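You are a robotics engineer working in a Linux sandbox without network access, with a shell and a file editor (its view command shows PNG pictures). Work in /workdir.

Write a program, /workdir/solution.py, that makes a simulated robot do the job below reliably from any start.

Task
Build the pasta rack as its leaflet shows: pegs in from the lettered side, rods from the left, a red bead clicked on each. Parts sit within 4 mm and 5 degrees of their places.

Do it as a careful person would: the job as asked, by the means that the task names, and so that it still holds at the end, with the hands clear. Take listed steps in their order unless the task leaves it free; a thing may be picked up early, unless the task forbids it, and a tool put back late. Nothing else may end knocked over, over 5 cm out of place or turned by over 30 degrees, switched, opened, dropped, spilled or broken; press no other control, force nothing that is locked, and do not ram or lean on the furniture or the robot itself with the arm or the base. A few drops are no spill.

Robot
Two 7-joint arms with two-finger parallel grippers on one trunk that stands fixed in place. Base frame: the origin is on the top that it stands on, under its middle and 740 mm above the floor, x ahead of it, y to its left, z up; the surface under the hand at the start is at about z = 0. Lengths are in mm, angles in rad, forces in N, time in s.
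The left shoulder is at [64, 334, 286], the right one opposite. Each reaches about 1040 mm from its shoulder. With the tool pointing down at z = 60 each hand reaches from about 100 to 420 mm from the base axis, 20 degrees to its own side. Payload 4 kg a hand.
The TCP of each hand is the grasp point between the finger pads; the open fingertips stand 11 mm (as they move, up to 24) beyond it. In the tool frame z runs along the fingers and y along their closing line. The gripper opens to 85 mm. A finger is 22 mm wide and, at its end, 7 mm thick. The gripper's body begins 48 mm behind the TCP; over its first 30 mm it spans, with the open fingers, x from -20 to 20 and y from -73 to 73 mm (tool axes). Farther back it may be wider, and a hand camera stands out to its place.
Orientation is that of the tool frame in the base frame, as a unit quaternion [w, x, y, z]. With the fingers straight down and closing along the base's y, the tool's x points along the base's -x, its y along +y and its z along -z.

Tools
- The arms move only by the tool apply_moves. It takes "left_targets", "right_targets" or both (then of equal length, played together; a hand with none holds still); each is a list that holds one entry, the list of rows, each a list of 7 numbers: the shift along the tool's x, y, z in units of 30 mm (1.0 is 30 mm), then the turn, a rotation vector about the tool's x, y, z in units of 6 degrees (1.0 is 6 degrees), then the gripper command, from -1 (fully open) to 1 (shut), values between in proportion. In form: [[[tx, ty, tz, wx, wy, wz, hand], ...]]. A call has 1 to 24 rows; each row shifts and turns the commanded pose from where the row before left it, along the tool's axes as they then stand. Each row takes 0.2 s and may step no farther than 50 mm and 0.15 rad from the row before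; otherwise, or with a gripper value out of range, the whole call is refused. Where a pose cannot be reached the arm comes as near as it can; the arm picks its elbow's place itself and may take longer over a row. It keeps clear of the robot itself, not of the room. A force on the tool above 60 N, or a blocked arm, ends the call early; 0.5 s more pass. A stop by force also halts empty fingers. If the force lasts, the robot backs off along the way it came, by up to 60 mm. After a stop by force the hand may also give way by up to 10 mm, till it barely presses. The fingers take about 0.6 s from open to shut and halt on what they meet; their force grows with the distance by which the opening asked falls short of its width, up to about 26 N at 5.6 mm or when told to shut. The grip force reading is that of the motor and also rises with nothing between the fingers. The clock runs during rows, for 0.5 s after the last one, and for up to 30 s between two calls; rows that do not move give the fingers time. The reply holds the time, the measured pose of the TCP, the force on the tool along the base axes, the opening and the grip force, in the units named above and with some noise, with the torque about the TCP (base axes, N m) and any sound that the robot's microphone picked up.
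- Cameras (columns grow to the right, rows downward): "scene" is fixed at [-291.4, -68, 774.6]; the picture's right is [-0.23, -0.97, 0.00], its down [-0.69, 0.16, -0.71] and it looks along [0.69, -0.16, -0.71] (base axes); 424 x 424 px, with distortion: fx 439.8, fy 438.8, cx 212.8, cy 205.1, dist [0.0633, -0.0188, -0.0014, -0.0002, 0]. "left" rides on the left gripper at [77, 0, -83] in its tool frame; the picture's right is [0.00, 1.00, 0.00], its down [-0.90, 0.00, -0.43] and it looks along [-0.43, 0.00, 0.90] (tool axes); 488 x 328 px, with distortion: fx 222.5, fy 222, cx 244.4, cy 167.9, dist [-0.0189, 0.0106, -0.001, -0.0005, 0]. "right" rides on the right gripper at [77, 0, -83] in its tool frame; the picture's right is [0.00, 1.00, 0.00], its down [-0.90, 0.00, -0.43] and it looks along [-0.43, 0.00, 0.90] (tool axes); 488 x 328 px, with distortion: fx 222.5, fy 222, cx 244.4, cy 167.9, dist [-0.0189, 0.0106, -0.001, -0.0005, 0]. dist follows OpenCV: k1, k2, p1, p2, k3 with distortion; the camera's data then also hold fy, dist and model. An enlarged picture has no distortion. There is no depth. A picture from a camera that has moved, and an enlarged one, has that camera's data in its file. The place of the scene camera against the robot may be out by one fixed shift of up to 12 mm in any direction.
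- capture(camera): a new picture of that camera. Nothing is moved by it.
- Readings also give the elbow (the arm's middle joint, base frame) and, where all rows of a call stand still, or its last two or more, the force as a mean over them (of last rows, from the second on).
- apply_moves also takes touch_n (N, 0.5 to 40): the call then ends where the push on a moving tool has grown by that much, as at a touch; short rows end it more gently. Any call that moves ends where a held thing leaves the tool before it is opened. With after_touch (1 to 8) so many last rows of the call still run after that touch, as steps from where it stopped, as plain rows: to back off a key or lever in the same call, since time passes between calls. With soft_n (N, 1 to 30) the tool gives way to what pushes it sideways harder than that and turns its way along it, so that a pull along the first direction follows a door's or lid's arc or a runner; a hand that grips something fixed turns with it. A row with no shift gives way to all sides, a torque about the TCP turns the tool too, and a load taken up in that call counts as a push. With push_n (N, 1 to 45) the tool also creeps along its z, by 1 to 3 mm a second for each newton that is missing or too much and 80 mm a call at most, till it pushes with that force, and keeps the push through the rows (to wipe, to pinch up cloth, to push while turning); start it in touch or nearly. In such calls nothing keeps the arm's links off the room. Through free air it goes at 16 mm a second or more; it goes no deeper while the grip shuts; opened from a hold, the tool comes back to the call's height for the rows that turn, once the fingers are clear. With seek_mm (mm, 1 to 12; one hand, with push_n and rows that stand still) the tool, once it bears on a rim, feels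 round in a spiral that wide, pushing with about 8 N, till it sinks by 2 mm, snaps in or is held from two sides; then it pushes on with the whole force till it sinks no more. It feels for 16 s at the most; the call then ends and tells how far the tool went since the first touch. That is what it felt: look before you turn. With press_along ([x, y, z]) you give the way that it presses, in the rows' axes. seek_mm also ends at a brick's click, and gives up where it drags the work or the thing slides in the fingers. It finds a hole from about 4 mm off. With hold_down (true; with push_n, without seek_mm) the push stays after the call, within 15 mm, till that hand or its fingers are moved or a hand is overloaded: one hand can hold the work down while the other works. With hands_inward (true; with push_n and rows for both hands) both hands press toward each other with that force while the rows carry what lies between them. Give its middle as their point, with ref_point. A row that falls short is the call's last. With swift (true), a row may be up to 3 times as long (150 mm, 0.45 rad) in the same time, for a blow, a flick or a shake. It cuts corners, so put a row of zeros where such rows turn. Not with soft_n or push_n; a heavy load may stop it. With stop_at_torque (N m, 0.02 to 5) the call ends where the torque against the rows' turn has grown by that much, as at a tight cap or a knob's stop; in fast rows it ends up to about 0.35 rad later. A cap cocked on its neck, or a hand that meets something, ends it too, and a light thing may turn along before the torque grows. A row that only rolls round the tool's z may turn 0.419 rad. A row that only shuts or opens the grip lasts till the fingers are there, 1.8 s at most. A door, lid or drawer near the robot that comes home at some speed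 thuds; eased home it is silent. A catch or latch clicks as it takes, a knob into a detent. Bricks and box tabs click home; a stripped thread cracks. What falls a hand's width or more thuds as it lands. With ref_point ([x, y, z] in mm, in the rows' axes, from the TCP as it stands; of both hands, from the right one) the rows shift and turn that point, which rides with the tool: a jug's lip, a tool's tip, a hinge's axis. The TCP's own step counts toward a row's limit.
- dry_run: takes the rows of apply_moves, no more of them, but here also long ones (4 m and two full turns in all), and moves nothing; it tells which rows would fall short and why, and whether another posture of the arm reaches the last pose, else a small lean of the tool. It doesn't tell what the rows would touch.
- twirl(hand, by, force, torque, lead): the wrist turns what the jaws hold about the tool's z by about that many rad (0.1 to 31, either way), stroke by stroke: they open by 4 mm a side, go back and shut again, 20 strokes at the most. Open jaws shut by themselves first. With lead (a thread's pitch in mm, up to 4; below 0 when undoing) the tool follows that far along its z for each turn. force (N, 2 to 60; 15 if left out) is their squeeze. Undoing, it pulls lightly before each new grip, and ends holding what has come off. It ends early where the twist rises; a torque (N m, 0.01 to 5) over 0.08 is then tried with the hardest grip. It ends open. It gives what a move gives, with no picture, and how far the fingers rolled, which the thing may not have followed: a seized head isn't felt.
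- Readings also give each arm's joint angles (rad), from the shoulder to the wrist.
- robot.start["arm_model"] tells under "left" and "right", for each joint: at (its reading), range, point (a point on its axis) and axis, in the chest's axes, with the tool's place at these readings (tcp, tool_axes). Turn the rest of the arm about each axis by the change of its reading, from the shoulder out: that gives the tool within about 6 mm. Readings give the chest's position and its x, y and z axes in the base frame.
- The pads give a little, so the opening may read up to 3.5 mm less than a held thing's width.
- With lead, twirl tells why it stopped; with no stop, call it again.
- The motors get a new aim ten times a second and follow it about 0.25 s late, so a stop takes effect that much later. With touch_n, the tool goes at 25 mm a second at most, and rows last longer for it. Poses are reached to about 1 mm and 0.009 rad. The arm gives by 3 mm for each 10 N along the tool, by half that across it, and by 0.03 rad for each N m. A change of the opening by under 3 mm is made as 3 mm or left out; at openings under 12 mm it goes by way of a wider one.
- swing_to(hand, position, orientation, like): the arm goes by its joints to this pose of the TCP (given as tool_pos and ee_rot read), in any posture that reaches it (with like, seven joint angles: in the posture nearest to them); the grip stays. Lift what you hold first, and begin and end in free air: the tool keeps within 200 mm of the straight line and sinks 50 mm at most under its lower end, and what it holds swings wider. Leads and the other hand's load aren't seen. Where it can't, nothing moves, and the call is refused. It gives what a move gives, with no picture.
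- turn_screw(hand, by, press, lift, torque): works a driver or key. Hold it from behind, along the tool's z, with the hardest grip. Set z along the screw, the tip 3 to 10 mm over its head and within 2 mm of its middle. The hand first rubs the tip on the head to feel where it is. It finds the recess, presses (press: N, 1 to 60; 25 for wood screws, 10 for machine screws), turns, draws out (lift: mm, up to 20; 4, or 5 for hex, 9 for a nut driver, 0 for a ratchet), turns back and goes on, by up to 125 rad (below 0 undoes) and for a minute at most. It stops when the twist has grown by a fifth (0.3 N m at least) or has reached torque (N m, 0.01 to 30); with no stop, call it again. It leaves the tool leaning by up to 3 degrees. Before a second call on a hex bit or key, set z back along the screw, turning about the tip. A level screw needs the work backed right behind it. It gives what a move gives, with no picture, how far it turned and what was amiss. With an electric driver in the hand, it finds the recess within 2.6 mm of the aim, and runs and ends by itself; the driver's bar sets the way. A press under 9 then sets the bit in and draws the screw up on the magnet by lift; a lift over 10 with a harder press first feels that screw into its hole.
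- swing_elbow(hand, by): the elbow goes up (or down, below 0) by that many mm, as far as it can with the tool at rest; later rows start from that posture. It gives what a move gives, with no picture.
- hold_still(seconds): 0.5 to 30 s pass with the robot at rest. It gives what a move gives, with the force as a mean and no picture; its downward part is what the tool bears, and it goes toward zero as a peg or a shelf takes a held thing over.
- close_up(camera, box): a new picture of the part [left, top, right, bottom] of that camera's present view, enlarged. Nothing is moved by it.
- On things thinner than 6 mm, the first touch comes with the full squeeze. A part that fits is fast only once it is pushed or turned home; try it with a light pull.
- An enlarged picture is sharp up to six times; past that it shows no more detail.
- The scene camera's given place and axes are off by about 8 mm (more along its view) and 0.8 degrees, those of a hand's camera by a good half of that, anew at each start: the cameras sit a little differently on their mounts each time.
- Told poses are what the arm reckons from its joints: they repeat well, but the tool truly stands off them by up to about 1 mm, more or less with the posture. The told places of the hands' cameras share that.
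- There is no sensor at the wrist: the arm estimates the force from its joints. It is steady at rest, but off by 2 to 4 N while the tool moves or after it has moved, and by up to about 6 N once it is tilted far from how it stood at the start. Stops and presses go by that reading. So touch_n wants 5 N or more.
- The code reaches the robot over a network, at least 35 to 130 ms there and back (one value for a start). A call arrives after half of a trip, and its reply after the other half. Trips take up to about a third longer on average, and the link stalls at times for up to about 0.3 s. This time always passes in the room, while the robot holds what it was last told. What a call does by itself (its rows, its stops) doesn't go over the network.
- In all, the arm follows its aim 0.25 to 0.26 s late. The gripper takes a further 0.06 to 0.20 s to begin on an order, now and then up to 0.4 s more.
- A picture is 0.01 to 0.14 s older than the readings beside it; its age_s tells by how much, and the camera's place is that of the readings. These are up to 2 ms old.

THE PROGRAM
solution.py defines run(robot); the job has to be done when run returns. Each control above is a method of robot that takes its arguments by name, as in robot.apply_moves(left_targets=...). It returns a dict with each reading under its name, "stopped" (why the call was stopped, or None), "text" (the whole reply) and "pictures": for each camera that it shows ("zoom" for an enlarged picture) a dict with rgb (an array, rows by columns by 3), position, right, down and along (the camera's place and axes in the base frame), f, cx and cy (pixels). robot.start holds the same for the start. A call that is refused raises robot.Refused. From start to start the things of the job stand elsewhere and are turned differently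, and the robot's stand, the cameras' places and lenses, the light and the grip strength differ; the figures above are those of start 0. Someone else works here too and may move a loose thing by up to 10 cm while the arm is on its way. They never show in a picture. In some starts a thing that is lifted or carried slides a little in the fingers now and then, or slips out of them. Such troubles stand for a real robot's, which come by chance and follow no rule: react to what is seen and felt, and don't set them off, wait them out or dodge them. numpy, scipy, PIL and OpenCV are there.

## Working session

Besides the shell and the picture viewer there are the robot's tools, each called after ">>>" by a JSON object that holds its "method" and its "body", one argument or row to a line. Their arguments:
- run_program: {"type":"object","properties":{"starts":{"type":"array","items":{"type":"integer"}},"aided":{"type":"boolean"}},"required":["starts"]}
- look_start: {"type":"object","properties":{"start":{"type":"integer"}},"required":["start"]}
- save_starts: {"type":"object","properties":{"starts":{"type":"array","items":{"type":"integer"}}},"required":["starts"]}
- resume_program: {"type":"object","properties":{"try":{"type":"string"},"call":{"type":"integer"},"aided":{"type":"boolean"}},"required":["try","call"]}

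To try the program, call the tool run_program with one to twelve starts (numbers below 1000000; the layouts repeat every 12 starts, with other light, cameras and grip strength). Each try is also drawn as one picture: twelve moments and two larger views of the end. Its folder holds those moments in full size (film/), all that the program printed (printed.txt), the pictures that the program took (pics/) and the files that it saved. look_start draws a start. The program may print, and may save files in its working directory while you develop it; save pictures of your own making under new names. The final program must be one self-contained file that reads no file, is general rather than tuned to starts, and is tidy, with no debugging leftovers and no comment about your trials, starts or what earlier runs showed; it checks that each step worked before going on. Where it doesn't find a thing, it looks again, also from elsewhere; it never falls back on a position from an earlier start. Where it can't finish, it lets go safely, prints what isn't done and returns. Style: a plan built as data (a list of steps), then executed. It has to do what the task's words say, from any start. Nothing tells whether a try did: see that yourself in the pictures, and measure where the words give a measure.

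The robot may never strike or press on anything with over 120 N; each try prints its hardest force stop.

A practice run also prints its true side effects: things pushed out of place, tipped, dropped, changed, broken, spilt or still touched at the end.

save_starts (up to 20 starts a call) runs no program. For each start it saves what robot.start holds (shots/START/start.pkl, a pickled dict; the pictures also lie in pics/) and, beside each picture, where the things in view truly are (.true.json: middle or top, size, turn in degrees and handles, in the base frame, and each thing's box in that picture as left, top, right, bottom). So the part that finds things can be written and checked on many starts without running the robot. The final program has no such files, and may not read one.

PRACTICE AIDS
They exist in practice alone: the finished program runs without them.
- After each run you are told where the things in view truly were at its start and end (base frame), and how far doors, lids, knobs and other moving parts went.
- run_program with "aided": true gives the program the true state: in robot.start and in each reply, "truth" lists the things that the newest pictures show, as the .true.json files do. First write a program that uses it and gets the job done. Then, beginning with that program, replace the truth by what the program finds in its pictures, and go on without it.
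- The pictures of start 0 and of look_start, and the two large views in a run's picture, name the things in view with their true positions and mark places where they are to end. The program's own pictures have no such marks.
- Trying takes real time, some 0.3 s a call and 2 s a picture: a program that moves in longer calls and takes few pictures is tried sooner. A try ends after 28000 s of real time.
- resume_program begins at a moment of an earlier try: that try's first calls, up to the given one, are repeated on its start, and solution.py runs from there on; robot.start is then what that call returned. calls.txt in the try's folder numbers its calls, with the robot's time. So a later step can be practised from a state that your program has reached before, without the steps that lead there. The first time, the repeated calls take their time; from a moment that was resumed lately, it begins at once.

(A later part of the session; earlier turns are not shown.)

```bash
cd /workdir; cat src/k_build.py
```

```text
# ------------------------------------------------------------------ carrying out the plan

ATTEMPTS = 12


class Builder:
    """Carries out the steps; each action raises Trouble unless it has seen that it worked."""

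    def __init__(self, robot):
        self.rig = Rig(robot)
        self.surveyor, self.worker = Surveyor(self.rig), Worker(self.rig)
        self.fitter, self.planner = Fitter(self.worker), self.worker.planner
        self.rack, self.done, self.place = self.fitter.rack, [], None

    def loose(self, *kinds):
        return [thing for thing in self.rig.things if thing.kind in kinds and thing not in self.rack.values()]

    def to_do(self):
        return [step for step in PLAN if not any(step is past for past in self.done)]

    def keep_clear(self):
        return [] if self.place is None else [site(self.place, 60)]

    # the actions

    def survey(self, step):
        self.surveyor.survey()

    def stand(self, step):
        """Clears a place at which the arms can do all steps, and stands the foot there."""
        if not self.loose("foot") or any(self.surveyor.missing(kinds) for kinds in STOCK):
            raise Trouble("not all parts are to be found")
        foot = self.loose("foot")[0]
        rehearsal = Rehearsal(self.planner, foot)
        if self.place is None:
            self.place = rehearsal.best_place()
        if self.place is None:
            raise Trouble("there is no place at which the rack can be built")
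        for part, detour in itertools.islice(iter(lambda: rehearsal.clearing(self.place), None), 15):
            self.worker.move(part, detour)
        far, angle = apart(foot.T, self.place)
        if far > 10 or angle > 2:
            ways = rehearsal.ways_to_move(self.place, self.planner.picks(foot, self.rig.things, 12))
            if not ways or len(rehearsal.uncovered(self.place)) < len(rehearsal.parts):
                self.place = None
                raise Trouble("the foot can't be brought to its place")
            self.worker.move(foot, (*min(ways, key=lambda way: way[0])[1:], self.place))
            self.surveyor.calibrate(foot, [], 2)
        self.rack["foot"] = foot

    def stand_anew(self):
        self.done = [past for past in self.done if past.name != "foot"]
        self.rack.clear()
        raise Trouble("the foot has left its place")

    def workable(self, T):
        """Whether, with the foot at T, all steps that are left have a way and the rack shuts no loose part in."""
        rehearsal, change = Rehearsal(self.planner, self.rack["foot"]), T @ inv(self.rack["foot"].T)
        things = rehearsal.fixed + [Thing(part.kind, change @ part.T) for part in self.rack.values()]
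        return (all(self.planner.picks(part, things, 1) or not self.planner.picks(part, rehearsal.fixed, 1) for part in self.loose(*STANDOFF))
                and all(rehearsal.feasible(step, T) for step in self.to_do()[::-1] if step.seat is not None))

    def keep_workable(self, step):
        """Where the rack has been pushed so that the rest of the job can't be done, brings it back to where it can."""
        foot, rack = self.rack["foot"], list(self.rack.values())
        if np.less(apart(foot.T, self.place), (10, 2)).all() and Rehearsal(self.planner, foot).feasible(step, foot.T):
            return
        for _ in range(3):
            note("off place", np.round(apart(foot.T, self.place), 1))
            if self.workable(foot.T):
                self.place = foot.T
                return
            if len(rack) == 1:
                self.stand_anew()
            places = (moved(self.place, far * way) for far in (0, 30, 60) for way in (circle(1)[::3] if far else [X]))
            found = next(((T, *way) for T in places for way in [self.planner.dragging(rack, T)] if way and self.workable(T)), None)
            note("drag to", found and untwist(found[0]))
            if not found:
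                return
            self.worker.drag(rack, *found)
            self.check()

    def make_sure(self, part):
        """Looks again which way round a part lies; where its neighbours hide that, after moving it into the open."""
        self.surveyor.study(part)
        detour = not part.sure and self.planner.detour(part, self.keep_clear() + [Thing(part.kind, part.T)])
        if detour:
            self.worker.move(part, detour)
            self.surveyor.study(part)
        part.sure = True

    def hemming(self, part):
        """The loose neighbours that keep the fingers from a part, alone or together."""
        neighbours, freeing = sorted((t for t in self.loose(*STANDOFF) if t is not part), key=lambda t: -overlap(t, part))[:4], []
        for group in (set(group) for count in range(4) for group in itertools.combinations(neighbours, count)):
            if not any(smaller <= group for smaller in freeing) and self.planner.picks(part, [t for t in self.rig.things if t not in group], 1):
                freeing.append(group)
        return list(dict.fromkeys(t for group in freeing for t in neighbours if t in group))

    def detours(self, step, parts):
        """Moves that may bring a part within reach of its seat: shifting it, tipping it over, or shifting what hems it in."""
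        rig, planner, rack = self.rig, self.planner, list(self.rack.values())
        for part in parts:
            yield part, planner.staging(step, self.fitter.seat(step), part, rig.things, rack, self.keep_clear())
        for part in parts:
            for grasp, rest in tippings(part.kind, part.T) if part.kind in ("bar", "bead") else ():
                picks = planner.picks(part, rig.things, choices=[grasp])
                yield part, picks and planner.staging(step, self.fitter.seat(step), part, rig.things, rack, self.keep_clear(), picks, rest)
        for part in parts:
            for neighbour in self.hemming(part):
                yield neighbour, planner.detour(neighbour, self.keep_clear() + [Thing(t.kind, t.T) for t in (part, neighbour)])
        for part in parts:
            yield part, planner.detour(part, self.keep_clear() + [Thing(part.kind, part.T)])

    def fetch(self, step):
        """Takes a part so that it can go straight to its seat; where none lies handy, first shifts one, or its neighbour."""
        for _ in range(4):
            parts, target, rack = self.loose(step.kind), self.fitter.seat(step), list(self.rack.values())
            if not parts:
                raise Trouble("no %s is to be found" % step.kind)
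            for part in parts:
                if not part.sure:
                    self.make_sure(part)
            found = [(*way, part) for part in parts for way in [self.planner.direct(step, target, part, self.rig.things, rack)] if way]
            if found:
                _, pick, T, grasp, part = min(found, key=lambda entry: entry[0])
                note("fetch " + step.name, (pick.hand, grasp.tilt, grasp.G[:3, 3].round(), part.middle.round()))
                self.worker.take(part, pick, T, grasp)
                return pick.hand, grasp
            part, detour = next((entry for entry in self.detours(step, parts) if entry[1]), (None, None))
            if not detour:
                break
            self.worker.move(part, detour)
        self.rig.things = [thing for thing in self.rig.things if thing not in parts]
        self.rig.dead_ends.clear()
        raise Trouble("no %s can be brought to its seat" % step.kind)

    def fit_part(self, step, insert):
        """Brings a part before its seat, has it inserted, lets go of it and looks whether it stays."""
        rig = self.rig
        self.keep_workable(step)
        if step.action == "feed":
            way, grasp = self.fitter.regrip(step)
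        else:
            hand, grasp = self.fetch(step)
            way = self.fitter.approach(step, hand, grasp)
        rig.busy = {way.hand}
        self.planner.failed.append(manner(way.hand, grasp))
        insert(step, way.hand, way.trail)
        self.planner.failed.clear()
        rig.busy, self.rack[step.name], self.worker.in_hand = set(), rig.load[way.hand][0], None
        self.done.append(step)
        if step.kind == "rod":
            self.worker.release(way.hand, grasp.opening, 55 * Z)
        else:
            self.worker.release(way.hand, grasp.width + GAPE / 2, -45 * rig.aim[way.hand][:3, 2])
        self.inspect([step])

    def sink(self, step):
        self.fit_part(step, self.fitter.sink)

    def thread(self, step):
        self.fit_part(step, self.fitter.thread)

    feed = thread

    def pin(self, step):
        self.fit_part(step, self.fitter.pin)

    def click(self, step):
        self.inspect([past for past in self.done if past.name in step.mates and past.action == "feed"])
        self.fit_part(step, self.fitter.click)

    def sightings(self, step):
        """For one view of a fitted part after another, whether it shows there in its seat; views that hide it don't count."""
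        sightings = (self.fitter.see_part(step, view) for view in self.surveyor.views_of(self.rack[step.name]))
        return (seen for seen in sightings if seen is not None)

    def gone(self, step):
        """Whether a fitted part has left its seat: two views that should show it there don't, even with the rack found anew."""
        for again in (False, True):
            if again:
                self.surveyor.find_rack(self.rack["foot"], list(self.rack.values()))
            misses = 0
            for seen in self.sightings(step):
                if seen:
                    return False
                misses += 1
            if misses < 2:
                return False
        return True

    def adopt(self, step):
        """Looks for a part that is nowhere on the table in the step's seat, and takes the step as done if it shows there twice."""
        steps = [s for s in FITTINGS if s.name == step.name]
        part = self.rack[step.name] = Thing(step.kind, self.fitter.seat(steps[-1]))
        self.rig.things.append(part)
        found = False
        try:
            found = len(list(itertools.islice(filter(None, self.sightings(steps[-1])), 2))) == 2
        finally:
            note("adopt " + step.name, found)
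            if not found:
                self.rig.things.remove(self.rack.pop(step.name))
        if found:
            self.done += steps[:1] if step.kind == "rod" and self.fitter.lacks(steps[-1]) > CREEP else steps

    def inspect(self, steps):
        """Looks for the parts of these steps, unless they bear others.

        One that is gone counts as lost, and its steps as not done; a rod that has crept back is to be fed again.
        """
        amiss = []
        for step in steps[::-1]:
            if any(step.name in past.mates for past in self.done):
                continue
            if self.gone(step):
                self.rig.things.remove(self.rack.pop(step.name))
                self.done = [past for past in self.done if past.name != step.name]
            elif step.action == "feed" and self.fitter.lacks(step) > CREEP:
                self.done = [past for past in self.done if past is not step]
            else:
                continue
            amiss.append(step.name)
        if amiss:
            raise Trouble("not in its seat: " + ", ".join(amiss))

    def check(self, step=None):
        """Looks the whole rack over, as far as it is built; a bare foot that was moved is to be stood up anew."""
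        foot = self.rack["foot"]
        if not any(self.fitter.see_foot(view) for view in self.surveyor.views_of(foot)):
            self.surveyor.find_rack(foot, list(self.rack.values()))
            if len(self.rack) == 1:
                self.stand_anew()
        self.inspect(list({past.name: past for past in self.done if past.seat is not None}.values()))

    # mending

    def unload(self, hand, step):
        """Frees a hand of its load: a half threaded rod stays in its bar, anything else goes back on the table."""
        rig, (part, H) = self.rig, self.rig.load[hand]
        part.T = rig.sighted(hand) @ H
        if rig.opening(hand) < 3:
            rig.load[hand] = None
            return
        if step.seat is not None and part.kind == step.kind:
            self.fitter.back_out(step, hand)
        if part in self.rack.values():
            self.worker.release(hand, rig.opening(hand) + GAPE, 55 * Z)
        else:
            detour = self.planner.detour(part, [] if part.kind == "foot" else self.keep_clear(), picks=[self.worker.taken[hand]])
            if not detour:
                raise Trouble("there is no place for the %s" % part.kind)
            part.sure = part.kind not in TELLS
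            self.worker.put(hand, detour[3], detour[2])

    def let_go(self, step):
        rig = self.rig
        rig.busy = set()
        for hand in HANDS:
            if rig.load[hand]:
                self.unload(hand, step)
            elif 3 < rig.opening(hand) < 70 and rig.asked[hand] == 0:
                rig.grip(hand, rig.opening(hand) + GAPE)
            self.worker.withdraw(hand)

    def recover(self, step):
        """After a trouble: frees the hands, and finds out anew where the parts are."""
        rig = self.rig
        self.let_go(step)
        if self.done:
            lost = [thing for thing in rig.things if thing is self.worker.in_hand or thing.kind == "unknown"]
            rig.things, self.worker.in_hand = [thing for thing in rig.things if thing not in lost], None
            if lost or any(self.surveyor.missing(kinds) for kinds in STOCK):
                near = [*self.loose("foot"), *self.rack.values(), *lost]
                self.surveyor.recount(near[-1].middle if near else 340 * X, self.loose("foot", *STANDOFF))
        if "foot" in self.rack:
            self.check()
            step = self.to_do()[0]
            if step.seat is not None and step.name not in self.rack and any(step.kind in self.surveyor.missing(kinds) for kinds in STOCK):
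                self.adopt(step)

    def build(self):
        """Goes through the plan, mending what goes wrong, till all is done or a step has failed too often."""
        failures, shaken = Counter(), False
        while self.to_do() and max(failures.values(), default=0) < ATTEMPTS:
            step = self.to_do()[0]
            try:
                if shaken:
                    self.recover(last)
                shaken, last = False, step
                step = self.to_do()[0]
                note("STEP %s %s" % (step.name, step.action), self.rig.reading["clock"])
                getattr(self, step.action)(step)
                if step.seat is None:
                    self.done.append(step)
                self.rig.dead_ends.clear()
            except Exception as trouble:
                print("%s: %s" % (step.name, trouble))
                note("TROUBLE", str(trouble) if isinstance(trouble, Trouble) else "CRASH " + __import__("traceback").format_exc())
                failures[step.name] += 1
                shaken = True

    def finish(self):
        """Lets go of everything, takes the hands clear and tells what is left undone."""
        left = self.to_do()
        tasks = [lambda: self.let_go(left[0] if left else PLAN[-1])] + [lambda hand=hand: self.rig.park(hand) for hand in HANDS if self.done]
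        for task in itertools.islice(tasks, 9):
            try:
                task()
            except Exception as trouble:
                print("clearing the hands: %s" % trouble)
                tasks.append(task)
        print("Not done: " + ", ".join(dict.fromkeys(step.name for step in left)) if left else "The rack is built.")


def run(robot):
    builder = Builder(robot)
    builder.build()
    builder.finish()
```

```bash
cd /workdir; cat src/e_rig.py
```

```text
# ------------------------------------------------------------------ driving the robot

OPEN, CEILING = 85.0, 390.0
LONGEST_HOP, SHORTEST_HOP, WOUND_UP = 0.9, 0.03, 1.5
Way = namedtuple("Way", "hand poses trail cost")


class Rig:
    """The robot's arms and cameras, and what is known of the things round them."""

    def __init__(self, robot):
        self.robot, self.reading, self.heard = robot, robot.start, ""
        chest = pose(robot.start["chest position"], Rotation.from_matrix(np.array(robot.start["chest axes"]).T).as_matrix())
        self.arms = {hand: Arm(robot.start["arm_model"][hand], chest) for hand in HANDS}
        self.mounts = {hand: Loose(np.eye(4), (5, 5, 12, 0.6, 0.6, 0.6)) for hand in HANDS}
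        self.lens = {hand: inv(self.tool(hand)) @ View(robot.start["pictures"][hand], None).told for hand in HANDS}
        for lens in self.lens.values():
            lens[1, 3] = 0.0
        self.aim = {hand: self.tool(hand) for hand in HANDS}
        self.bias = {hand: np.eye(4) for hand in HANDS}
        self.asked = {hand: OPEN for hand in HANDS}
        self.load = {hand: None for hand in HANDS}
        self.things, self.walls, self.edges, self.busy, self.dead_ends = [], [], [], set(), []
        self.random = np.random.default_rng(0)

    # readings

    def tool(self, hand):
        w, x, y, z = self.reading[hand + "_ee_rot"]
        return pose(self.reading[hand + "_tool_pos"], Rotation.from_quat([x, y, z, w]).as_matrix())

    def sighted(self, hand):
        """The tool's pose as its camera reckons it."""
        return self.tool(hand) @ self.bias[hand]

    def joints(self, hand):
        return np.array(self.reading[hand + "_joint angles"])

    def opening(self, hand):
        return self.reading[hand + "_grip_width"]

    def force(self, hand):
        return np.array(self.reading[hand + "_wrist_force"])

    def call(self, name, **arguments):
        self.reading = getattr(self.robot, name)(**arguments)
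        self.heard += "".join(line for line in self.reading["text"].splitlines() if line.startswith("heard"))
        return self.reading["stopped"]

    # room

    def body(self, hand, q=None):
        """The balls that fill an arm with its load, as it stands or in the given postures."""
        q = self.joints(hand)[None] if q is None else q
        borne = np.vstack([hand_balls(self.opening(hand)), filling_balls(self.load[hand])])
        centres, radii = self.arms[hand].balls(q, borne)
        return np.column_stack([centres.reshape(-1, 3), np.tile(radii, len(q))])

    def fixed(self, hand):
        """The other arm's balls, if it is busy and can't make room."""
        return self.body(other(hand)) if other(hand) in self.busy else NO_BALLS

    def space(self, hand, opening=None, load=None, things=None, mates=(), partner=NO_BALLS):
        """The room for one arm among things; partner holds the other arm's balls, if it is to count."""
        held = [entry[0] for entry in (load, *self.load.values()) if entry]
        things = [thing for thing in (self.things if things is None else things) if thing not in held]
        boxes, touched = (boxes_of(thing for thing in things if (thing in mates) == wanted) for wanted in (False, True))
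        column = self.arms[other(hand)].column
        others = [TRUNK, BEHIND_TRUNK, column, column[-1] + (0, 0, 45, -5), partner]
        opening = self.opening(hand) if opening is None else opening
        return Space(self.arms[hand], hand_balls(opening), filling_balls(load), boxes, touched, self.walls, np.vstack(others))

    def over_table(self, slope, points):
        """How far points lie within the low air over the open table, where a part that falls can be picked up again.

        The higher they are, the farther they should be from the table's edges, by that slope.
        """
        margin = 130 + slope * (points[:, 2] - 100)
        gaps = [offset - margin - points @ normal for normal, offset in self.edges] + [CEILING - points[:, 2]]
        gaps += [box_gaps(boxes_of([t])[0], points * (1, 1, 0), 70) for t in self.things if t.kind == "leaflet"]
        stands = np.vstack([TRUNK[:6], *(arm.column[0] for arm in self.arms.values())]) * (1, 1, 0, 1)
        return np.min(gaps + [ball_gaps(points * (1, 1, 0), 40, stands)], 0)

    def fences(self, hand):
        """The bounds for a hand's routes, from the strictest to none."""
        slopes = () if not self.load[hand] else (0.8, 0) if self.load[hand][0].kind == "bead" else (0,)
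        return [functools.partial(self.over_table, slope) for slope in slopes] + [None]

    def cut_off(self, hand, q, since=None):
        """Which postures are far from the present one, or that given, and like one to which no route was found."""
        now = self.joints(hand) if since is None else since
        near = [np.abs(q - end)[..., :4].max(-1) < 0.8 for owner, end in self.dead_ends if owner == hand]
        return np.any(near, 0) & (np.abs(q - now)[..., :4].max(-1) > WOUND_UP)

    def way(self, hand, poses, space, starts=None, since=None):
        """The best posture for straight moves through the poses, coming from the present one or that given; or None."""
        if starts is None:
            starts = self.arms[hand].postures(poses[0])
            starts = starts[~self.cut_off(hand, starts, since)]
        trail, cost = space.follow(poses, starts)
        if not len(trail):
            return None
        arm = self.arms[hand]
        elbow = arm.balls(trail[:, 0], np.zeros((0, 4)))[0][:, 6]
        cost = cost + (arm.shoulder[2] + arm.upper - elbow[:, 2]) / 300
        swing = 0.3 * np.abs(trail[:, 0] - self.joints(hand)) if since is None else 0.6 * np.abs(trail[:, 0] - since)
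        cost = cost + swing.max(1) + 0.1 * np.abs(trail[:, 0, [0, 2, 4]]).sum(1)
        return Way(hand, poses, trail[cost.argmin()], cost.min())

    # moves

    def rows(self, hand, poses, step, count=None):
        rows, now = [], self.aim[hand]
        for target in poses:
            far, angle = apart(now, target)
            steps, start = count or int(max(far / step, angle / min(6, step / 4))) + 1, now
            for k in range(steps):
                new = glide(start, target, (k + 1) / steps)
                d = untwist(inv(now) @ new)
                rows.append(([float(v) for v in np.r_[d[:3] / 30, d[3:] / 6, 1 - 2 * self.asked[hand] / OPEN]], new))
                now = new
        return rows

    def play(self, rows, **options):
        """Plays each hand's rows together, and tells why they were stopped, if they were."""
        for k in range(0, len(next(iter(rows.values()))), 24):
            targets = {hand + "_targets": [[row for row, _ in part[k:k + 24]]] for hand, part in rows.items()}
            stopped = self.call("apply_moves", **targets, **options)
            for hand, part in rows.items():
                aim = part[k:k + 24][-1][1]
                astray = stopped or "push_n" in options or apart(aim, self.tool(hand))[0] > 15
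                self.aim[hand] = self.tool(hand) if astray else aim
            if stopped and "left the tool" in stopped:
                note("slip at", [self.tool(h)[:3, 3].round() for h in HANDS if self.load[h]])
                raise Trouble("a part slipped out of the fingers")
            if stopped:
                return stopped
        return None

    def slide(self, hand, *poses, step=30, **options):
        """Moves the tool straight through the poses."""
        return self.play({hand: self.rows(hand, poses, step)}, **options)

    def trimmed(self, hand, T):
        """The aim that brings the tool, as its camera reckons it, to T."""
        return T @ inv(self.bias[hand])

    def settle(self, hand, T, point):
        """Moves the tool to T, and shifts it till a point that rides on it is where T puts it."""
        aim = self.trimmed(hand, T)
        for _ in range(4):
            self.slide(hand, aim, step=6)
            error = carry(T, point) - carry(self.sighted(hand), point)
            if np.linalg.norm(error) < 0.55:
                break
            aim = moved(aim, np.clip(error, -3, 3) * 0.8)
        return self.aim[hand]

    def grip(self, hand, opening):
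        self.asked[hand] = opening
        self.play({hand: self.rows(hand, [self.aim[hand]], 30)})
        return self.opening(hand)

    def swing(self, hand, T, q):
        x, y, z, w = Rotation.from_matrix(T[:3, :3]).as_quat()
        stopped = self.call("swing_to", hand=hand, position=[float(v) for v in T[:3, 3]],
                            orientation=[float(v) for v in (w, x, y, z)], like=[float(v) for v in q])
        self.aim[hand] = self.tool(hand) if stopped else T
        return stopped

    def crowding(self, hand, q, balls):
        """How much an arm, in a posture, is in the way of the balls."""
        body = self.body(hand, q[None])
        gaps = ball_gaps(body[:, :3], body[:, 3], balls)
        return np.maximum(BERTH + 15 - gaps[2:], 0).max() + 10 * np.maximum(15 - gaps, 0).max()

    def travel(self, way, clear=NO_BALLS):
        """Takes an arm through free air to a way's first pose; the other arm makes room for it and for the balls given."""
        hand, partner, route = way.hand, other(way.hand), None
        if partner not in self.busy:
            space = self.space(hand, load=self.load[hand])
            route = first_of(space.route(self.joints(hand), way.trail[0], self.random, fence=fence) for fence in self.fences(hand))
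            swept = [np.linspace(a, b, int(np.abs(b - a).max() / 0.12) + 2) for a, b in zip(route or [], (route or [])[1:])]
            needed = np.vstack([self.body(hand, way.trail[::2]), clear])
            self.park(partner, needed, self.body(hand, np.vstack(swept)) if swept else NO_BALLS)
        if not self.reach(hand, way.trail[0], way.poses[0], route):
            raise Trouble("no clear route for the %s arm" % hand)

    def arrive(self, way, opening):
        """Sets an empty hand's opening, and brings it to rest at a way's first pose."""
        self.grip(way.hand, opening)
        self.travel(way)
        self.call("hold_still", seconds=0.5)

    def park(self, hand, needed=None, wanted=NO_BALLS):
        """Puts an arm up, out of the way of the needed balls and, if it can be, of the wanted ones; unless it is so already."""
        arm, now = self.arms[hand], self.joints(hand)
        choices = np.array([(a, b * sign, 0 if sign > 0 else np.sign(now[2]) * 2.8, c, now[4] / 2, d, now[6])
                            for a in np.linspace(-2.8, 2.8, 15) for b in (-0.6, -0.3, 0.15, 0.5) for sign in (1, -1)
                            for c in (0.9, 1.5) for d in (1.2, -1.2)])
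        space = self.space(hand, load=self.load[hand], partner=self.body(other(hand)))

        def cost(q):
            crowding = 0 if needed is None else self.crowding(hand, q, needed) + min(self.crowding(hand, q, wanted), 60)
            return crowding / 6 + np.abs(q - now).max() + 0.3 * np.abs(q - now).sum()

        if needed is None or cost(now) > 1:
            choices = choices[(space.clearance(choices) > 29) & (arm.tool(choices)[:, 2, 3] > 400)]
            choices = sorted([*choices] + [now] * (needed is not None), key=cost)
            for q in itertools.islice((q for q in choices if not self.cut_off(hand, q)), 6):
                if q is now or self.reach(hand, q, arm.tool(q[None])[0]):
                    return
            raise Trouble("no place to rest the %s arm" % hand)

    def reach(self, hand, q, end, route=None):
        """Brings an arm to a posture, by the given route if that is clear; tells whether it got there."""
        for margins, fence in itertools.product(((22, BERTH), (22, 20), (12, 8)), self.fences(hand)):
            space = self.space(hand, load=self.load[hand], partner=self.body(other(hand)))
            found = space.route(self.joints(hand), q, self.random, margins, fence, route)
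            if found and self.follow(hand, found, end, space):
                return True
            route = None if found else route
        if np.abs(q - self.joints(hand))[:4].max() > WOUND_UP:
            note("dead end", (hand, self.joints(hand), q))
            self.dead_ends.append((hand, q))
        return False

    def follow(self, hand, route, end, space):
        """Swings along a route in hops, and tells whether the arm kept to it.

        Near the rest of the robot hops are refused: then they get shorter, or become straight moves if they lead away from it.
        """
        arm, now, longest = self.arms[hand], route[0], LONGEST_HOP
        for corner in route[1:]:
            while now is not corner:
                q = space.hop(now, corner, longest)
                T = end if q is route[-1] else arm.tool(q[None])[0]
                try:
                    stopped = self.swing(hand, T, q)
                except self.robot.Refused as why:
                    note("refused", self, hand, q); note("why", (space.gaps(np.array([now, q]))[:, 1], str(why)[:150]))
                    longest = min(np.abs(q - now).max() / 1.9, 0.25)
                    if longest > SHORTEST_HOP:
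                        continue
                    if np.subtract(*space.gaps(np.array([q, now]))[:, 1]) <= 0:
                        return False
                    stopped, longest = self.slide(hand, T, step=10, touch_n=15), 1.5 * SHORTEST_HOP
                if stopped:
                    note("slip at", self.tool(hand)[:3, 3].round())
                    raise Trouble("the %s arm was stopped on its way: %s" % (hand, stopped))
                if np.abs(self.joints(hand) - q).max() > 0.25: note("astray", self, hand, q)
                if np.abs(self.joints(hand) - q).max() > 0.5:
                    return False
                now, longest = q, min(1.3 * longest, LONGEST_HOP)
        return True

    # pictures

    def view(self, picture, hand):
        """The view for a picture just taken, by a hand's camera or else by the fixed one."""
        balls = [self.body(h)[:LIMB_BALLS if h == hand else None] for h in HANDS] + [TRUNK] + [arm.column for arm in self.arms.values()]
        if hand not in HANDS:
            return View(picture, Loose(pose(), np.zeros(6)), balls=np.vstack(balls))
        view = View(picture, self.mounts[hand], hand, self.lens[hand], self.opening(hand), np.vstack(balls))
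        self.bias[hand] = shift(*(inv(self.tool(hand)) @ view.tool)[:3, 3])
        return view

    def would_see(self, hand, points, opening, load=None):
        """Which points, given in the tool's frame, the hand's camera sees past its fingers and its load."""
        lens, whole = self.lens[hand] @ self.mounts[hand].T, View(self.robot.start["pictures"][hand], None)
        shows = whole.inside(whole.pixels(carry(inv(lens), points)), 15)
        boxes = finger_boxes(opening) + (placed_boxes(load[0].shape, load[1]) if load else [])
        return shows & ~behind_boxes(lens[:3, 3], points, boxes, 1.5)

    def look(self, hand, points=None, border=15):
        """A picture from a hand's camera, enlarged to the given points with a border in mm."""
        if points is not None:
            whole = View(self.robot.start["pictures"][hand], None)
            points = np.linspace(points, np.mean(points, 0), 6).reshape(-1, 3)
            seen = carry(inv(self.tool(hand) @ self.lens[hand] @ self.mounts[hand].T), points)
            uv = whole.pixels(seen)
            uv, pad = uv[uv[:, 0] > -1e3], border * whole.f[0] / max(np.median(seen[:, 2]), 50)
            if len(uv):
                size = np.array([whole.width, whole.height])
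                low, high = np.clip(uv.min(0) - pad, 0, size), np.clip(uv.max(0) + pad, 0, size)
                span = size * np.clip(((high - low) / size).max(), 0.2, 1)
                low = np.clip((low + high - span) / 2, 0, size - span)
                if span[0] < 0.9 * size[0]:
                    box = [int(v) for v in np.r_[low, low + span]]
                    return self.view(self.robot.close_up(camera=hand, box=box)["pictures"]["zoom"], hand)
        return self.view(self.robot.capture(camera=hand)["pictures"][hand], hand)

    def eye(self, hand):
        return carry(self.tool(hand), self.lens[hand][:3, 3])

    def in_view(self, hand, T, q, points, balls):
        """Whether the hand's camera would see all the points from the tool pose T, past the robot and the leaflet."""
        eye = carry(T, self.lens[hand][:3, 3])
        balls = [balls, TRUNK] + [arm.column for arm in self.arms.values()] + ([] if q is None else [self.body(hand, q[None])[:LIMB_BALLS]])
        hidden = behind_balls(eye, points, np.vstack(balls)) | behind_boxes(eye, points, boxes_of(t for t in self.things if t.kind == "leaflet"))
        return not hidden.any() and self.would_see(hand, carry(inv(T), points), self.opening(hand), self.load[hand]).all()

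    def vantage(self, hand, points, distances, slopes=(45, 60, 75, 89), avoid=NO_BALLS, dislike=lambda axes, along: 0):
        """The way to a pose from which the hand's camera sees the points, or None.

        dislike rates the camera's axes and its lines of sight, many at once; the arm keeps clear of the balls to avoid.
        """
        fixed, now, middle = self.fixed(hand), self.tool(hand), (points.min(0) + points.max(0)) / 2
        space = self.space(hand, load=self.load[hand], partner=np.vstack([fixed, avoid + (0, 0, 0, 10)]))
        eyes = [(turn(Z, bearing) @ turn(Y, 90 + slope), distance) for slope in slopes for distance in distances
                for bearing in range(0, 360, 30 if slope < 80 else 360)]
        aims = [(turn(Z, roll) @ turn(X, -14) @ turn(Y, aside) @ inv(self.lens[hand] @ self.mounts[hand].T), abs(aside) / 100)
                for roll in range(0, 360, 45) for aside in (0, -24, 24)]
        poses = np.array([pose(middle) @ T @ shift(z=-distance) for T, distance in eyes])[:, None] @ np.array([T for T, _ in aims])
        costs = np.add.outer([distance / min(distances) for _, distance in eyes], [cost for _, cost in aims])
        poses, stretch, ways = poses.reshape(-1, 4, 4), self.arms[hand].stretch(poses).ravel(), []
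        costs = costs.ravel() + stretch + np.linalg.norm(poses[:, :3, 3] - now[:3, 3], axis=1) / 600
        costs += (3 - (poses[:, :3, :3] * now[:3, :3]).sum((1, 2))) / 5 + dislike((poses @ self.lens[hand])[:, :3, :3], unit(
            middle - (poses @ self.lens[hand])[:, :3, 3]))
        usable = np.nonzero((stretch < 1) & (costs < 50))[0]
        usable = usable[space.tool_clearance(poses[usable]) > 20] if len(usable) else usable
        for k in usable[np.argsort(costs[usable])]:
            way = self.in_view(hand, poses[k], None, points, fixed) and self.way(hand, [poses[k]], space)
            if way and self.in_view(hand, poses[k], way.trail[0], points, fixed):
                ways.append(way._replace(cost=way.cost + 2 * costs[k]))
            if len(ways) == 6:
                break
        return min(ways, key=lambda way: way.cost, default=None)

    def watch(self, hand, points, distances, **options):
        """Brings the hand's camera to where it sees the points, and tells whether there is such a place."""
        way = self.vantage(hand, points, distances, **options)
        if not way:
            return False
        lines = np.linspace(points, carry(way.poses[0], self.lens[hand][:3, 3]), 8).reshape(-1, 3)
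        self.travel(way, np.column_stack([lines, np.full(len(lines), 10)]))
        self.call("hold_still", seconds=0.5)
        return True
```

```bash
cd /workdir; cat src/h_work.py; cat dev/notes.py; cat dev/x46.py
```

```text
# ------------------------------------------------------------------ handling the parts

ON_TABLE = (4, 4, 0, 0, 0, 3)
IN_HAND, SLID, SWUNG = (1.2, 0.5, 1.2, 0.5, 0.5, 0.5), (12, 0.5, 12, 0.5, 1, 0.5), (2, 0.5, 2, 0.5, 10, 0.5)
CREPT, GUIDED = (10, 0.5, 10, 0.5, 4, 0.5), (1, 0.5, 12, 0.5, 0.5, 0)
SWINGS = [side * angle for angle in (3, 7, 12, 20, 30, 42, 55, 70, 90) for side in (-1, 1)]
RING = [(0, 0)] + [tuple(radius * circle(1)[k, :2]) for radius, every in ((7, 4), (15, 2)) for k in range(0, 20, every)]
Search = namedtuple("Search", "leeway shifts")
ACROSS = Search((15, 15, 0, 0, 0, 5), [(x, y, 0, 0, 0, 0) for x, y in RING])
NEARBY = Search((6, 6, 0, 0, 0, 3), ACROSS.shifts[:6])
ASKEW = Search((0, 0, 15, 6, 0, 0), [(0, 0, z, yaw, 0, 0) for yaw in (0, -4, 4, -8, 8) for z in (0, -7, 7, -15, 15)])


class Worker:
    """Takes, measures, sets down and fits parts."""

    def __init__(self, rig):
        self.rig, self.planner = rig, Planner(rig)
        self.pinch, self.grasped, self.taken, self.in_hand, self.alarms = {}, {}, {}, None, []

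    def screens(self, view, thing):
        """What may stand between a camera and a thing."""
        held = {entry[0]: (hand, entry[1]) for hand, entry in self.rig.load.items() if entry}
        screens = []
        for t in self.rig.things:
            T = self.rig.sighted(held[t][0]) @ held[t][1] if t in held else t.T
            if t is not thing and np.linalg.norm(T[:3, 3] - thing.T[:3, 3]) < 450 and t.kind in SHAPES:
                screens.append((t.shape, lambda T=T: view.of(T), 1.5 if t in held else -0.3))
        return screens

    def measure(self, view, thing, leeway=ON_TABLE, seat=None, pivot=np.zeros(3), search=ACROSS):
        """Refines where a thing is from a picture, and tells whether it was seen there; None if too little of it could show.

        A thing on the table slides about; one with a seat sways about a point of that.
        """
        anchor, pivot = (thing.T, pose(thing.middle)) if seat is None else (seat, seat @ pose(pivot))
        start, screens = untwist(inv(pivot) @ thing.T @ inv(anchor) @ pivot), self.screens(view, thing)

        def sights(loose):
            return [Sight(view, thing.shape, lambda: view.of(loose.T), screens)]

        guesses = [(0, Loose(anchor, leeway, pivot, start))]
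        shown = len(sights(guesses[0][1])[0].outline()[0])
        if shown < 20:
            note("hidden", (thing.kind, shown))
            return None
        if shown > 60 or thing.kind in ("peg", "bead") or search is ASKEW:
            guesses += [(0.08, Loose(anchor, np.maximum(leeway, search.leeway), pivot, start + by)) for by in search.shifts]
        loose, result = best_fit(sights, guesses, 0.8)
        note("measure", thing.kind, sights(loose)[0], loose, result)
        seen = result.good and (result.support > 0.78 or thing.kind != "bead" or seat is not None)
        seen = seen and (result.support + result.weakest > 1.1 or thing.kind != "foot")
        if seen:
            thing.T = loose.T
        return bool(seen)

    def measure_held(self, hand, close_view=None, guided=False):
        """Refines how the hand holds its load, and tells whether that has kept still.

        It may have slid or swung between the pads; if a hole guides it, it can only have slid lengthwise.
        """
        rig, pinch, H = self.rig, self.pinch[hand], self.grasped[hand]
        thing = rig.load[hand][0]
        thing.T = rig.sighted(hand) @ rig.load[hand][1]
        views = [close_view] if close_view else []

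        def sights(loose):
            return [Sight(view, thing.shape, lambda view=view: view.of_held(loose.T), self.screens(view, thing)) for view in views]

        if views:
            loose, result = best_fit(sights, [(0, Loose(H, IN_HAND, pinch))])
        if not views or result.weakest < 0.7 or loose.strain > 1:
            views.append(rig.look(hand, carry(thing.T, corners(thing.shape))))
            guesses = [(0, Loose(H, IN_HAND, pinch))]
            if sum(len(sight.outline()[0]) for sight in sights(guesses[0][1])) < 15:
                return True
            if guided:
                guesses += [(0.07, Loose(H, GUIDED, pose(pinch[:3, 3], H[:3, :3]), (0, 0, z, 0, 0, 0))) for z in (0, -6, 6, -12, 12)]
            else:
                guesses += [(0.13 if thing.kind == "bead" else 0.07, Loose(H, SLID, pinch, (x, 0, z, 0, 0, 0))) for x, z in RING]
                guesses += [(0.07, Loose(H, SWUNG, pinch, (0, 0, 0, 0, angle, 0))) for angle in SWINGS]
            loose, result = best_fit(sights, guesses, 0.94)
            if not thing.shape.rounds and (np.abs(loose.d) > IN_HAND)[::2].any():
                loose.leeway = np.maximum(loose.leeway, CREPT)
                result = fit(sights(loose), [loose], (1.5, 1, 0.7))
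        note("held", thing.kind, sights(loose)[-1], loose, result)
        if not result.good:
            raise Trouble("the %s can't be made out in the fingers" % thing.kind)
        rig.load[hand] = thing, loose.T
        if loose.leeway.max() > 9:
            self.grasped[hand] = loose.T
        return loose.leeway.max() < 9 and loose.strain < 2

    def mind_ground(self, hand, place, radius=130):
        """Looks for anything unknown on the table round a place, and marks it as an obstacle."""
        rig, view = self.rig, self.rig.look(hand)
        points = np.array([(*(place[:2] + step), 8) for step in itertools.product(np.arange(-radius, radius, 4), repeat=2)])
        points = points[np.all([points @ normal < offset - 25 for normal, offset in rig.edges], 0)]
        seen, held = carry(inv(view.camera), points), {entry[0]: rig.sighted(h) @ entry[1] for h, entry in rig.load.items() if entry}
        boxes = [box for t in rig.things for box in placed_boxes(t.shape, held.get(t, t.T), 25 if t.kind == "leaflet" else 9)]
        uv = view.pixels(seen)
        odd = view.inside(uv, 5) & (sample(off_colour(view.rgb), uv)[:, 0] > 0.7) & (sample(view.rgb, uv) @ (1.0, 0, -1.0) > 22)
        eye = view.camera[:3, 3]
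        odd = points[odd & ~view.hides(seen, 4) & ~behind_boxes(eye, eye + (points - eye) * eye[2] / (eye[2] - 8), boxes)]
        for alarm in self.alarms:
            odd = odd[~behind_boxes(alarm.T[:3, 3] + 1e5 * Z, odd, boxes_of([alarm]))]
        note("ground", (len(odd), odd.mean(0).round() if len(odd) else ""))
        if len(odd) > 12:
            self.alarm(odd)

    def alarm(self, points):
        """Marks the table under the points as taken by something unknown."""
        shape = Shape()
        for cell in np.unique(np.round(points[:, :2] / 30) * 30, axis=0):
            shape.bulk((*cell, 22), (40, 40, 44))
        self.alarms.append(Thing("unknown", pose(), shape))
        self.rig.things.append(self.alarms[-1])
        raise Trouble("something unknown lies in the hand's way")

    def close(self, hand, thing, grasp):
        """Shuts the fingers on a thing, which centres it between them."""
        held = inv(self.rig.sighted(hand)) @ thing.T
        pinch = shift(z=tip_reach(grasp.width) - 9)
        off = untwist(inv(pinch) @ held @ grasp.G @ pinch)
        held = pinch @ twist(off * (1, 0, 1, 0, 1, 0)) @ inv(pinch) @ inv(grasp.G)
        opening = self.rig.grip(hand, 0)
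        note("grip", self.rig, hand)
        if abs(opening - grasp.width) > 4:
            raise Trouble("the fingers did not get hold of the %s" % thing.kind)
        self.rig.load[hand], self.pinch[hand], self.grasped[hand] = (thing, held), pinch, held

    def seize(self, thing, way, grasp):
        """Measures a thing once more from the start of the way, and grips it; gives the tool's pose there."""
        rig, hand = self.rig, way.hand
        view = rig.look(hand, carry(thing.T, corners(thing.shape)))
        if not self.measure(view, thing):
            raise Trouble("the %s is not where it was" % thing.kind)
        self.mind_ground(hand, (thing.T @ grasp.G)[:3, 3])
        at = rig.trimmed(hand, thing.T @ grasp.G)
        back = unit(way.poses[0][:3, 3] - way.poses[1][:3, 3])
        rig.slide(hand, moved(at, 45 * back), step=20)
        if rig.slide(hand, at, step=5, touch_n=12):
            rig.slide(hand, moved(at, 60 * back))
            raise Trouble("the fingers met something on their way to the %s" % thing.kind)
        self.close(hand, thing, grasp)
        return at

    def take(self, thing, way, T, grasp):
        rig, hand = self.rig, way.hand
        rig.arrive(way, grasp.opening)
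        thing.T, self.taken[hand], self.in_hand = T, (0, way, T, grasp), thing
        at = self.seize(thing, way, grasp)
        rig.slide(hand, moved(at, 12 * Z), step=6)
        rig.slide(hand, moved(at, lift(thing)), step=15)
        note("lifted", rig, hand)
        self.measure_held(hand)

    def release(self, hand, opening, back):
        rig = self.rig
        thing, H = rig.load[hand]
        thing.T = rig.sighted(hand) @ H
        rig.grip(hand, opening)
        rig.load[hand] = None
        rig.slide(hand, moved(rig.aim[hand], back), step=12)

    def put(self, hand, spot, grasp):
        """Sets the hand's load down; if that has slid so far that the fingers would touch first, as it was taken."""
        rig = self.rig
        thing, H = rig.load[hand]
        way = (self.planner.put_way(hand, thing, spot, grasp._replace(G=inv(H)), rig.things)
               or self.planner.put_way(hand, thing, spot, grasp, rig.things))
        if not way:
            raise Trouble("no way to set the %s down" % thing.kind)
        rig.travel(way)
        self.mind_ground(hand, Thing(thing.kind, spot).middle, 180)
        if not rig.slide(hand, moved(way.poses[1], 8 * Z), step=5, touch_n=10):
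            rig.slide(hand, moved(way.poses[1], -0.5 * Z), step=2, touch_n=8)
        note("put %.1f" % (rig.tool(hand) - way.poses[1])[2, 3], rig, hand)
        if (rig.tool(hand) - way.poses[1])[2, 3] > 4.5:
            rig.slide(hand, way.poses[0], step=15)
            if self.measure_held(hand):
                self.alarm(filling_balls((thing, spot)))
            raise Trouble("the %s has shifted in the fingers" % thing.kind)
        self.release(hand, grasp.opening, 70 * Z)
        thing.T = spot
        if not self.measure(rig.look(hand, carry(thing.T, corners(thing.shape))), thing):
            raise Trouble("the %s has not stayed where it was put" % thing.kind)
        self.in_hand = None

    def move(self, thing, detour):
        pick, T, grasp, spot = detour
        note("move", (thing.kind, pick.hand, grasp.tilt, thing.middle.round(), Thing(thing.kind, spot).middle.round()))
        self.take(thing, pick, T, grasp)
        self.put(pick.hand, spot, grasp)

    def drag(self, rack, T, way, post, grasp):
        """Slides the rack by one of its posts till its foot stands at T."""
        rig, hand, change = self.rig, way.hand, T @ inv(rack[0].T)
        rig.arrive(way, grasp.opening)
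        at = self.seize(post, way, grasp)
        rig.slide(hand, change @ at, step=5, touch_n=25)
        note("dragged", rig, hand)
        for part in rack:
            part.T = rig.aim[hand] @ inv(at) @ part.T
        self.release(hand, grasp.opening, -55 * rig.aim[hand][:3, 2])

    def withdraw(self, hand):
        """Takes a hand a little way out from among the things, by the clearest of a few straight moves."""
        rig, now = self.rig, self.rig.tool(hand)
        space = rig.space(hand, load=rig.load[hand], partner=rig.body(other(hand)))
        ways = [moved(now, 60 * unit(up * Z - back * now[:3, 2])) for up, back in ((1, 0), (1, 1), (0, 1))]
        room = [space.tool_clearance([glide(now, T, share) for share in (0.15, 0.3, 0.6, 1)]).clip(None, 20).sum() for T in ways]
        if space.tool_clearance([now])[0] < 20:
            rig.slide(hand, ways[np.argmax(room)], step=5, touch_n=15)


RIG=[None]; LOG=[None]
def log(*a):
    if LOG[0]: print(*a,file=LOG[0],flush=True)
    else: print(*a)
def say(rig,tag,hand):
    r=rig.reading
    txt=[l for l in r['text'].splitlines() if not l.startswith(('left_','right_','chest','clock','stopped')) and 'joints allow' not in l]
    log('#%d %s t=%.1f pos'%(rig.robot.n,tag,r['clock']),rig.tool(hand)[:3,3],'F',rig.force(hand),'open',rig.opening(hand),r[hand+'_grasp_force'],'|',r['stopped'],'|',txt)
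def note(tag,a,b=None,c=None,r=None):
    rig=RIG[0]
    if b is None: log('#%d'%(rig.robot.n if rig else 0),tag,a)
    elif tag=='cand': log('  %s %s mid'%('+' if r[1] else '-',a.kind),a.middle.round(1),'yaw %.1f mark %.2f score %.2f sup %.2f %.2f'%(heading(a.T[:3,0] if a.T[2,2]>.9 else a.T[:3,2]),b,c,*r[0][:2]))
    elif tag=='calibrated':
        log('calibrated',untwist(a.T),'sup %.2f %.2f'%r[:2],' '.join('%s%d'%(s.view.hand[0],100*np.mean((np.abs(s.errors())<1.2)*(s.trust>.3))) for s in b))
        for h,m in c.items(): log('   ',h,m.d,m.doubt)
    elif isinstance(b,(Sight,list)):
        if rig: overlay(rig,b if isinstance(b,list) else [b],tag+'_'+a)
        log('#%d %s %s sup %.2f %.2f n %d'%(rig.robot.n if rig else 0,tag,a,*r),c.d,'WIDE'*int(c.leeway.max()>9))
    elif c is not None: log('#%d'%a.robot.n,tag,b,a.joints(b),'->',c,a.tool(b)[:3,3],a.arms[b].tool(c[None])[0,:3,3])
    else: say(a,tag,b)
exec(open('/workdir/dev/lib.py').read())
import os
for run in sorted(glob.glob('/workdir/runs/046_start*')):
    run=run.split('/')[-1]
    cks=sorted(int(os.path.basename(f)[:4]) for f in glob.glob('/workdir/runs/%s/ck/*.pkl'%run)); b=load_ck(run,cks[-1]); rig=b.rig; Fake(rig)
    out=[]; t=time.time()
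    for name,side in (('left cross bar',-1),('right cross bar',1)):
        for y in (-66,66):
            w=b.planner.nudging(b.rack[name],side,y)
            if not w: out.append('NONE'); continue
            rig.reading=dict(rig.reading); rig.reading[w.hand+'_grip_width']=0
            n=rig.robot.n
            try: rig.travel(w)
            except Trouble as e: out.append(str(e))
            z=b.rack['foot'].T[:3,:3].T@w.poses[0][:3,2]
            out.append('%s %.1f (%.2f %.2f) %d'%(w.hand[0],w.cost,z[0],z[1],rig.robot.n-n))
    print(run,' | '.join(out),'%.0fs'%(time.time()-t))
```

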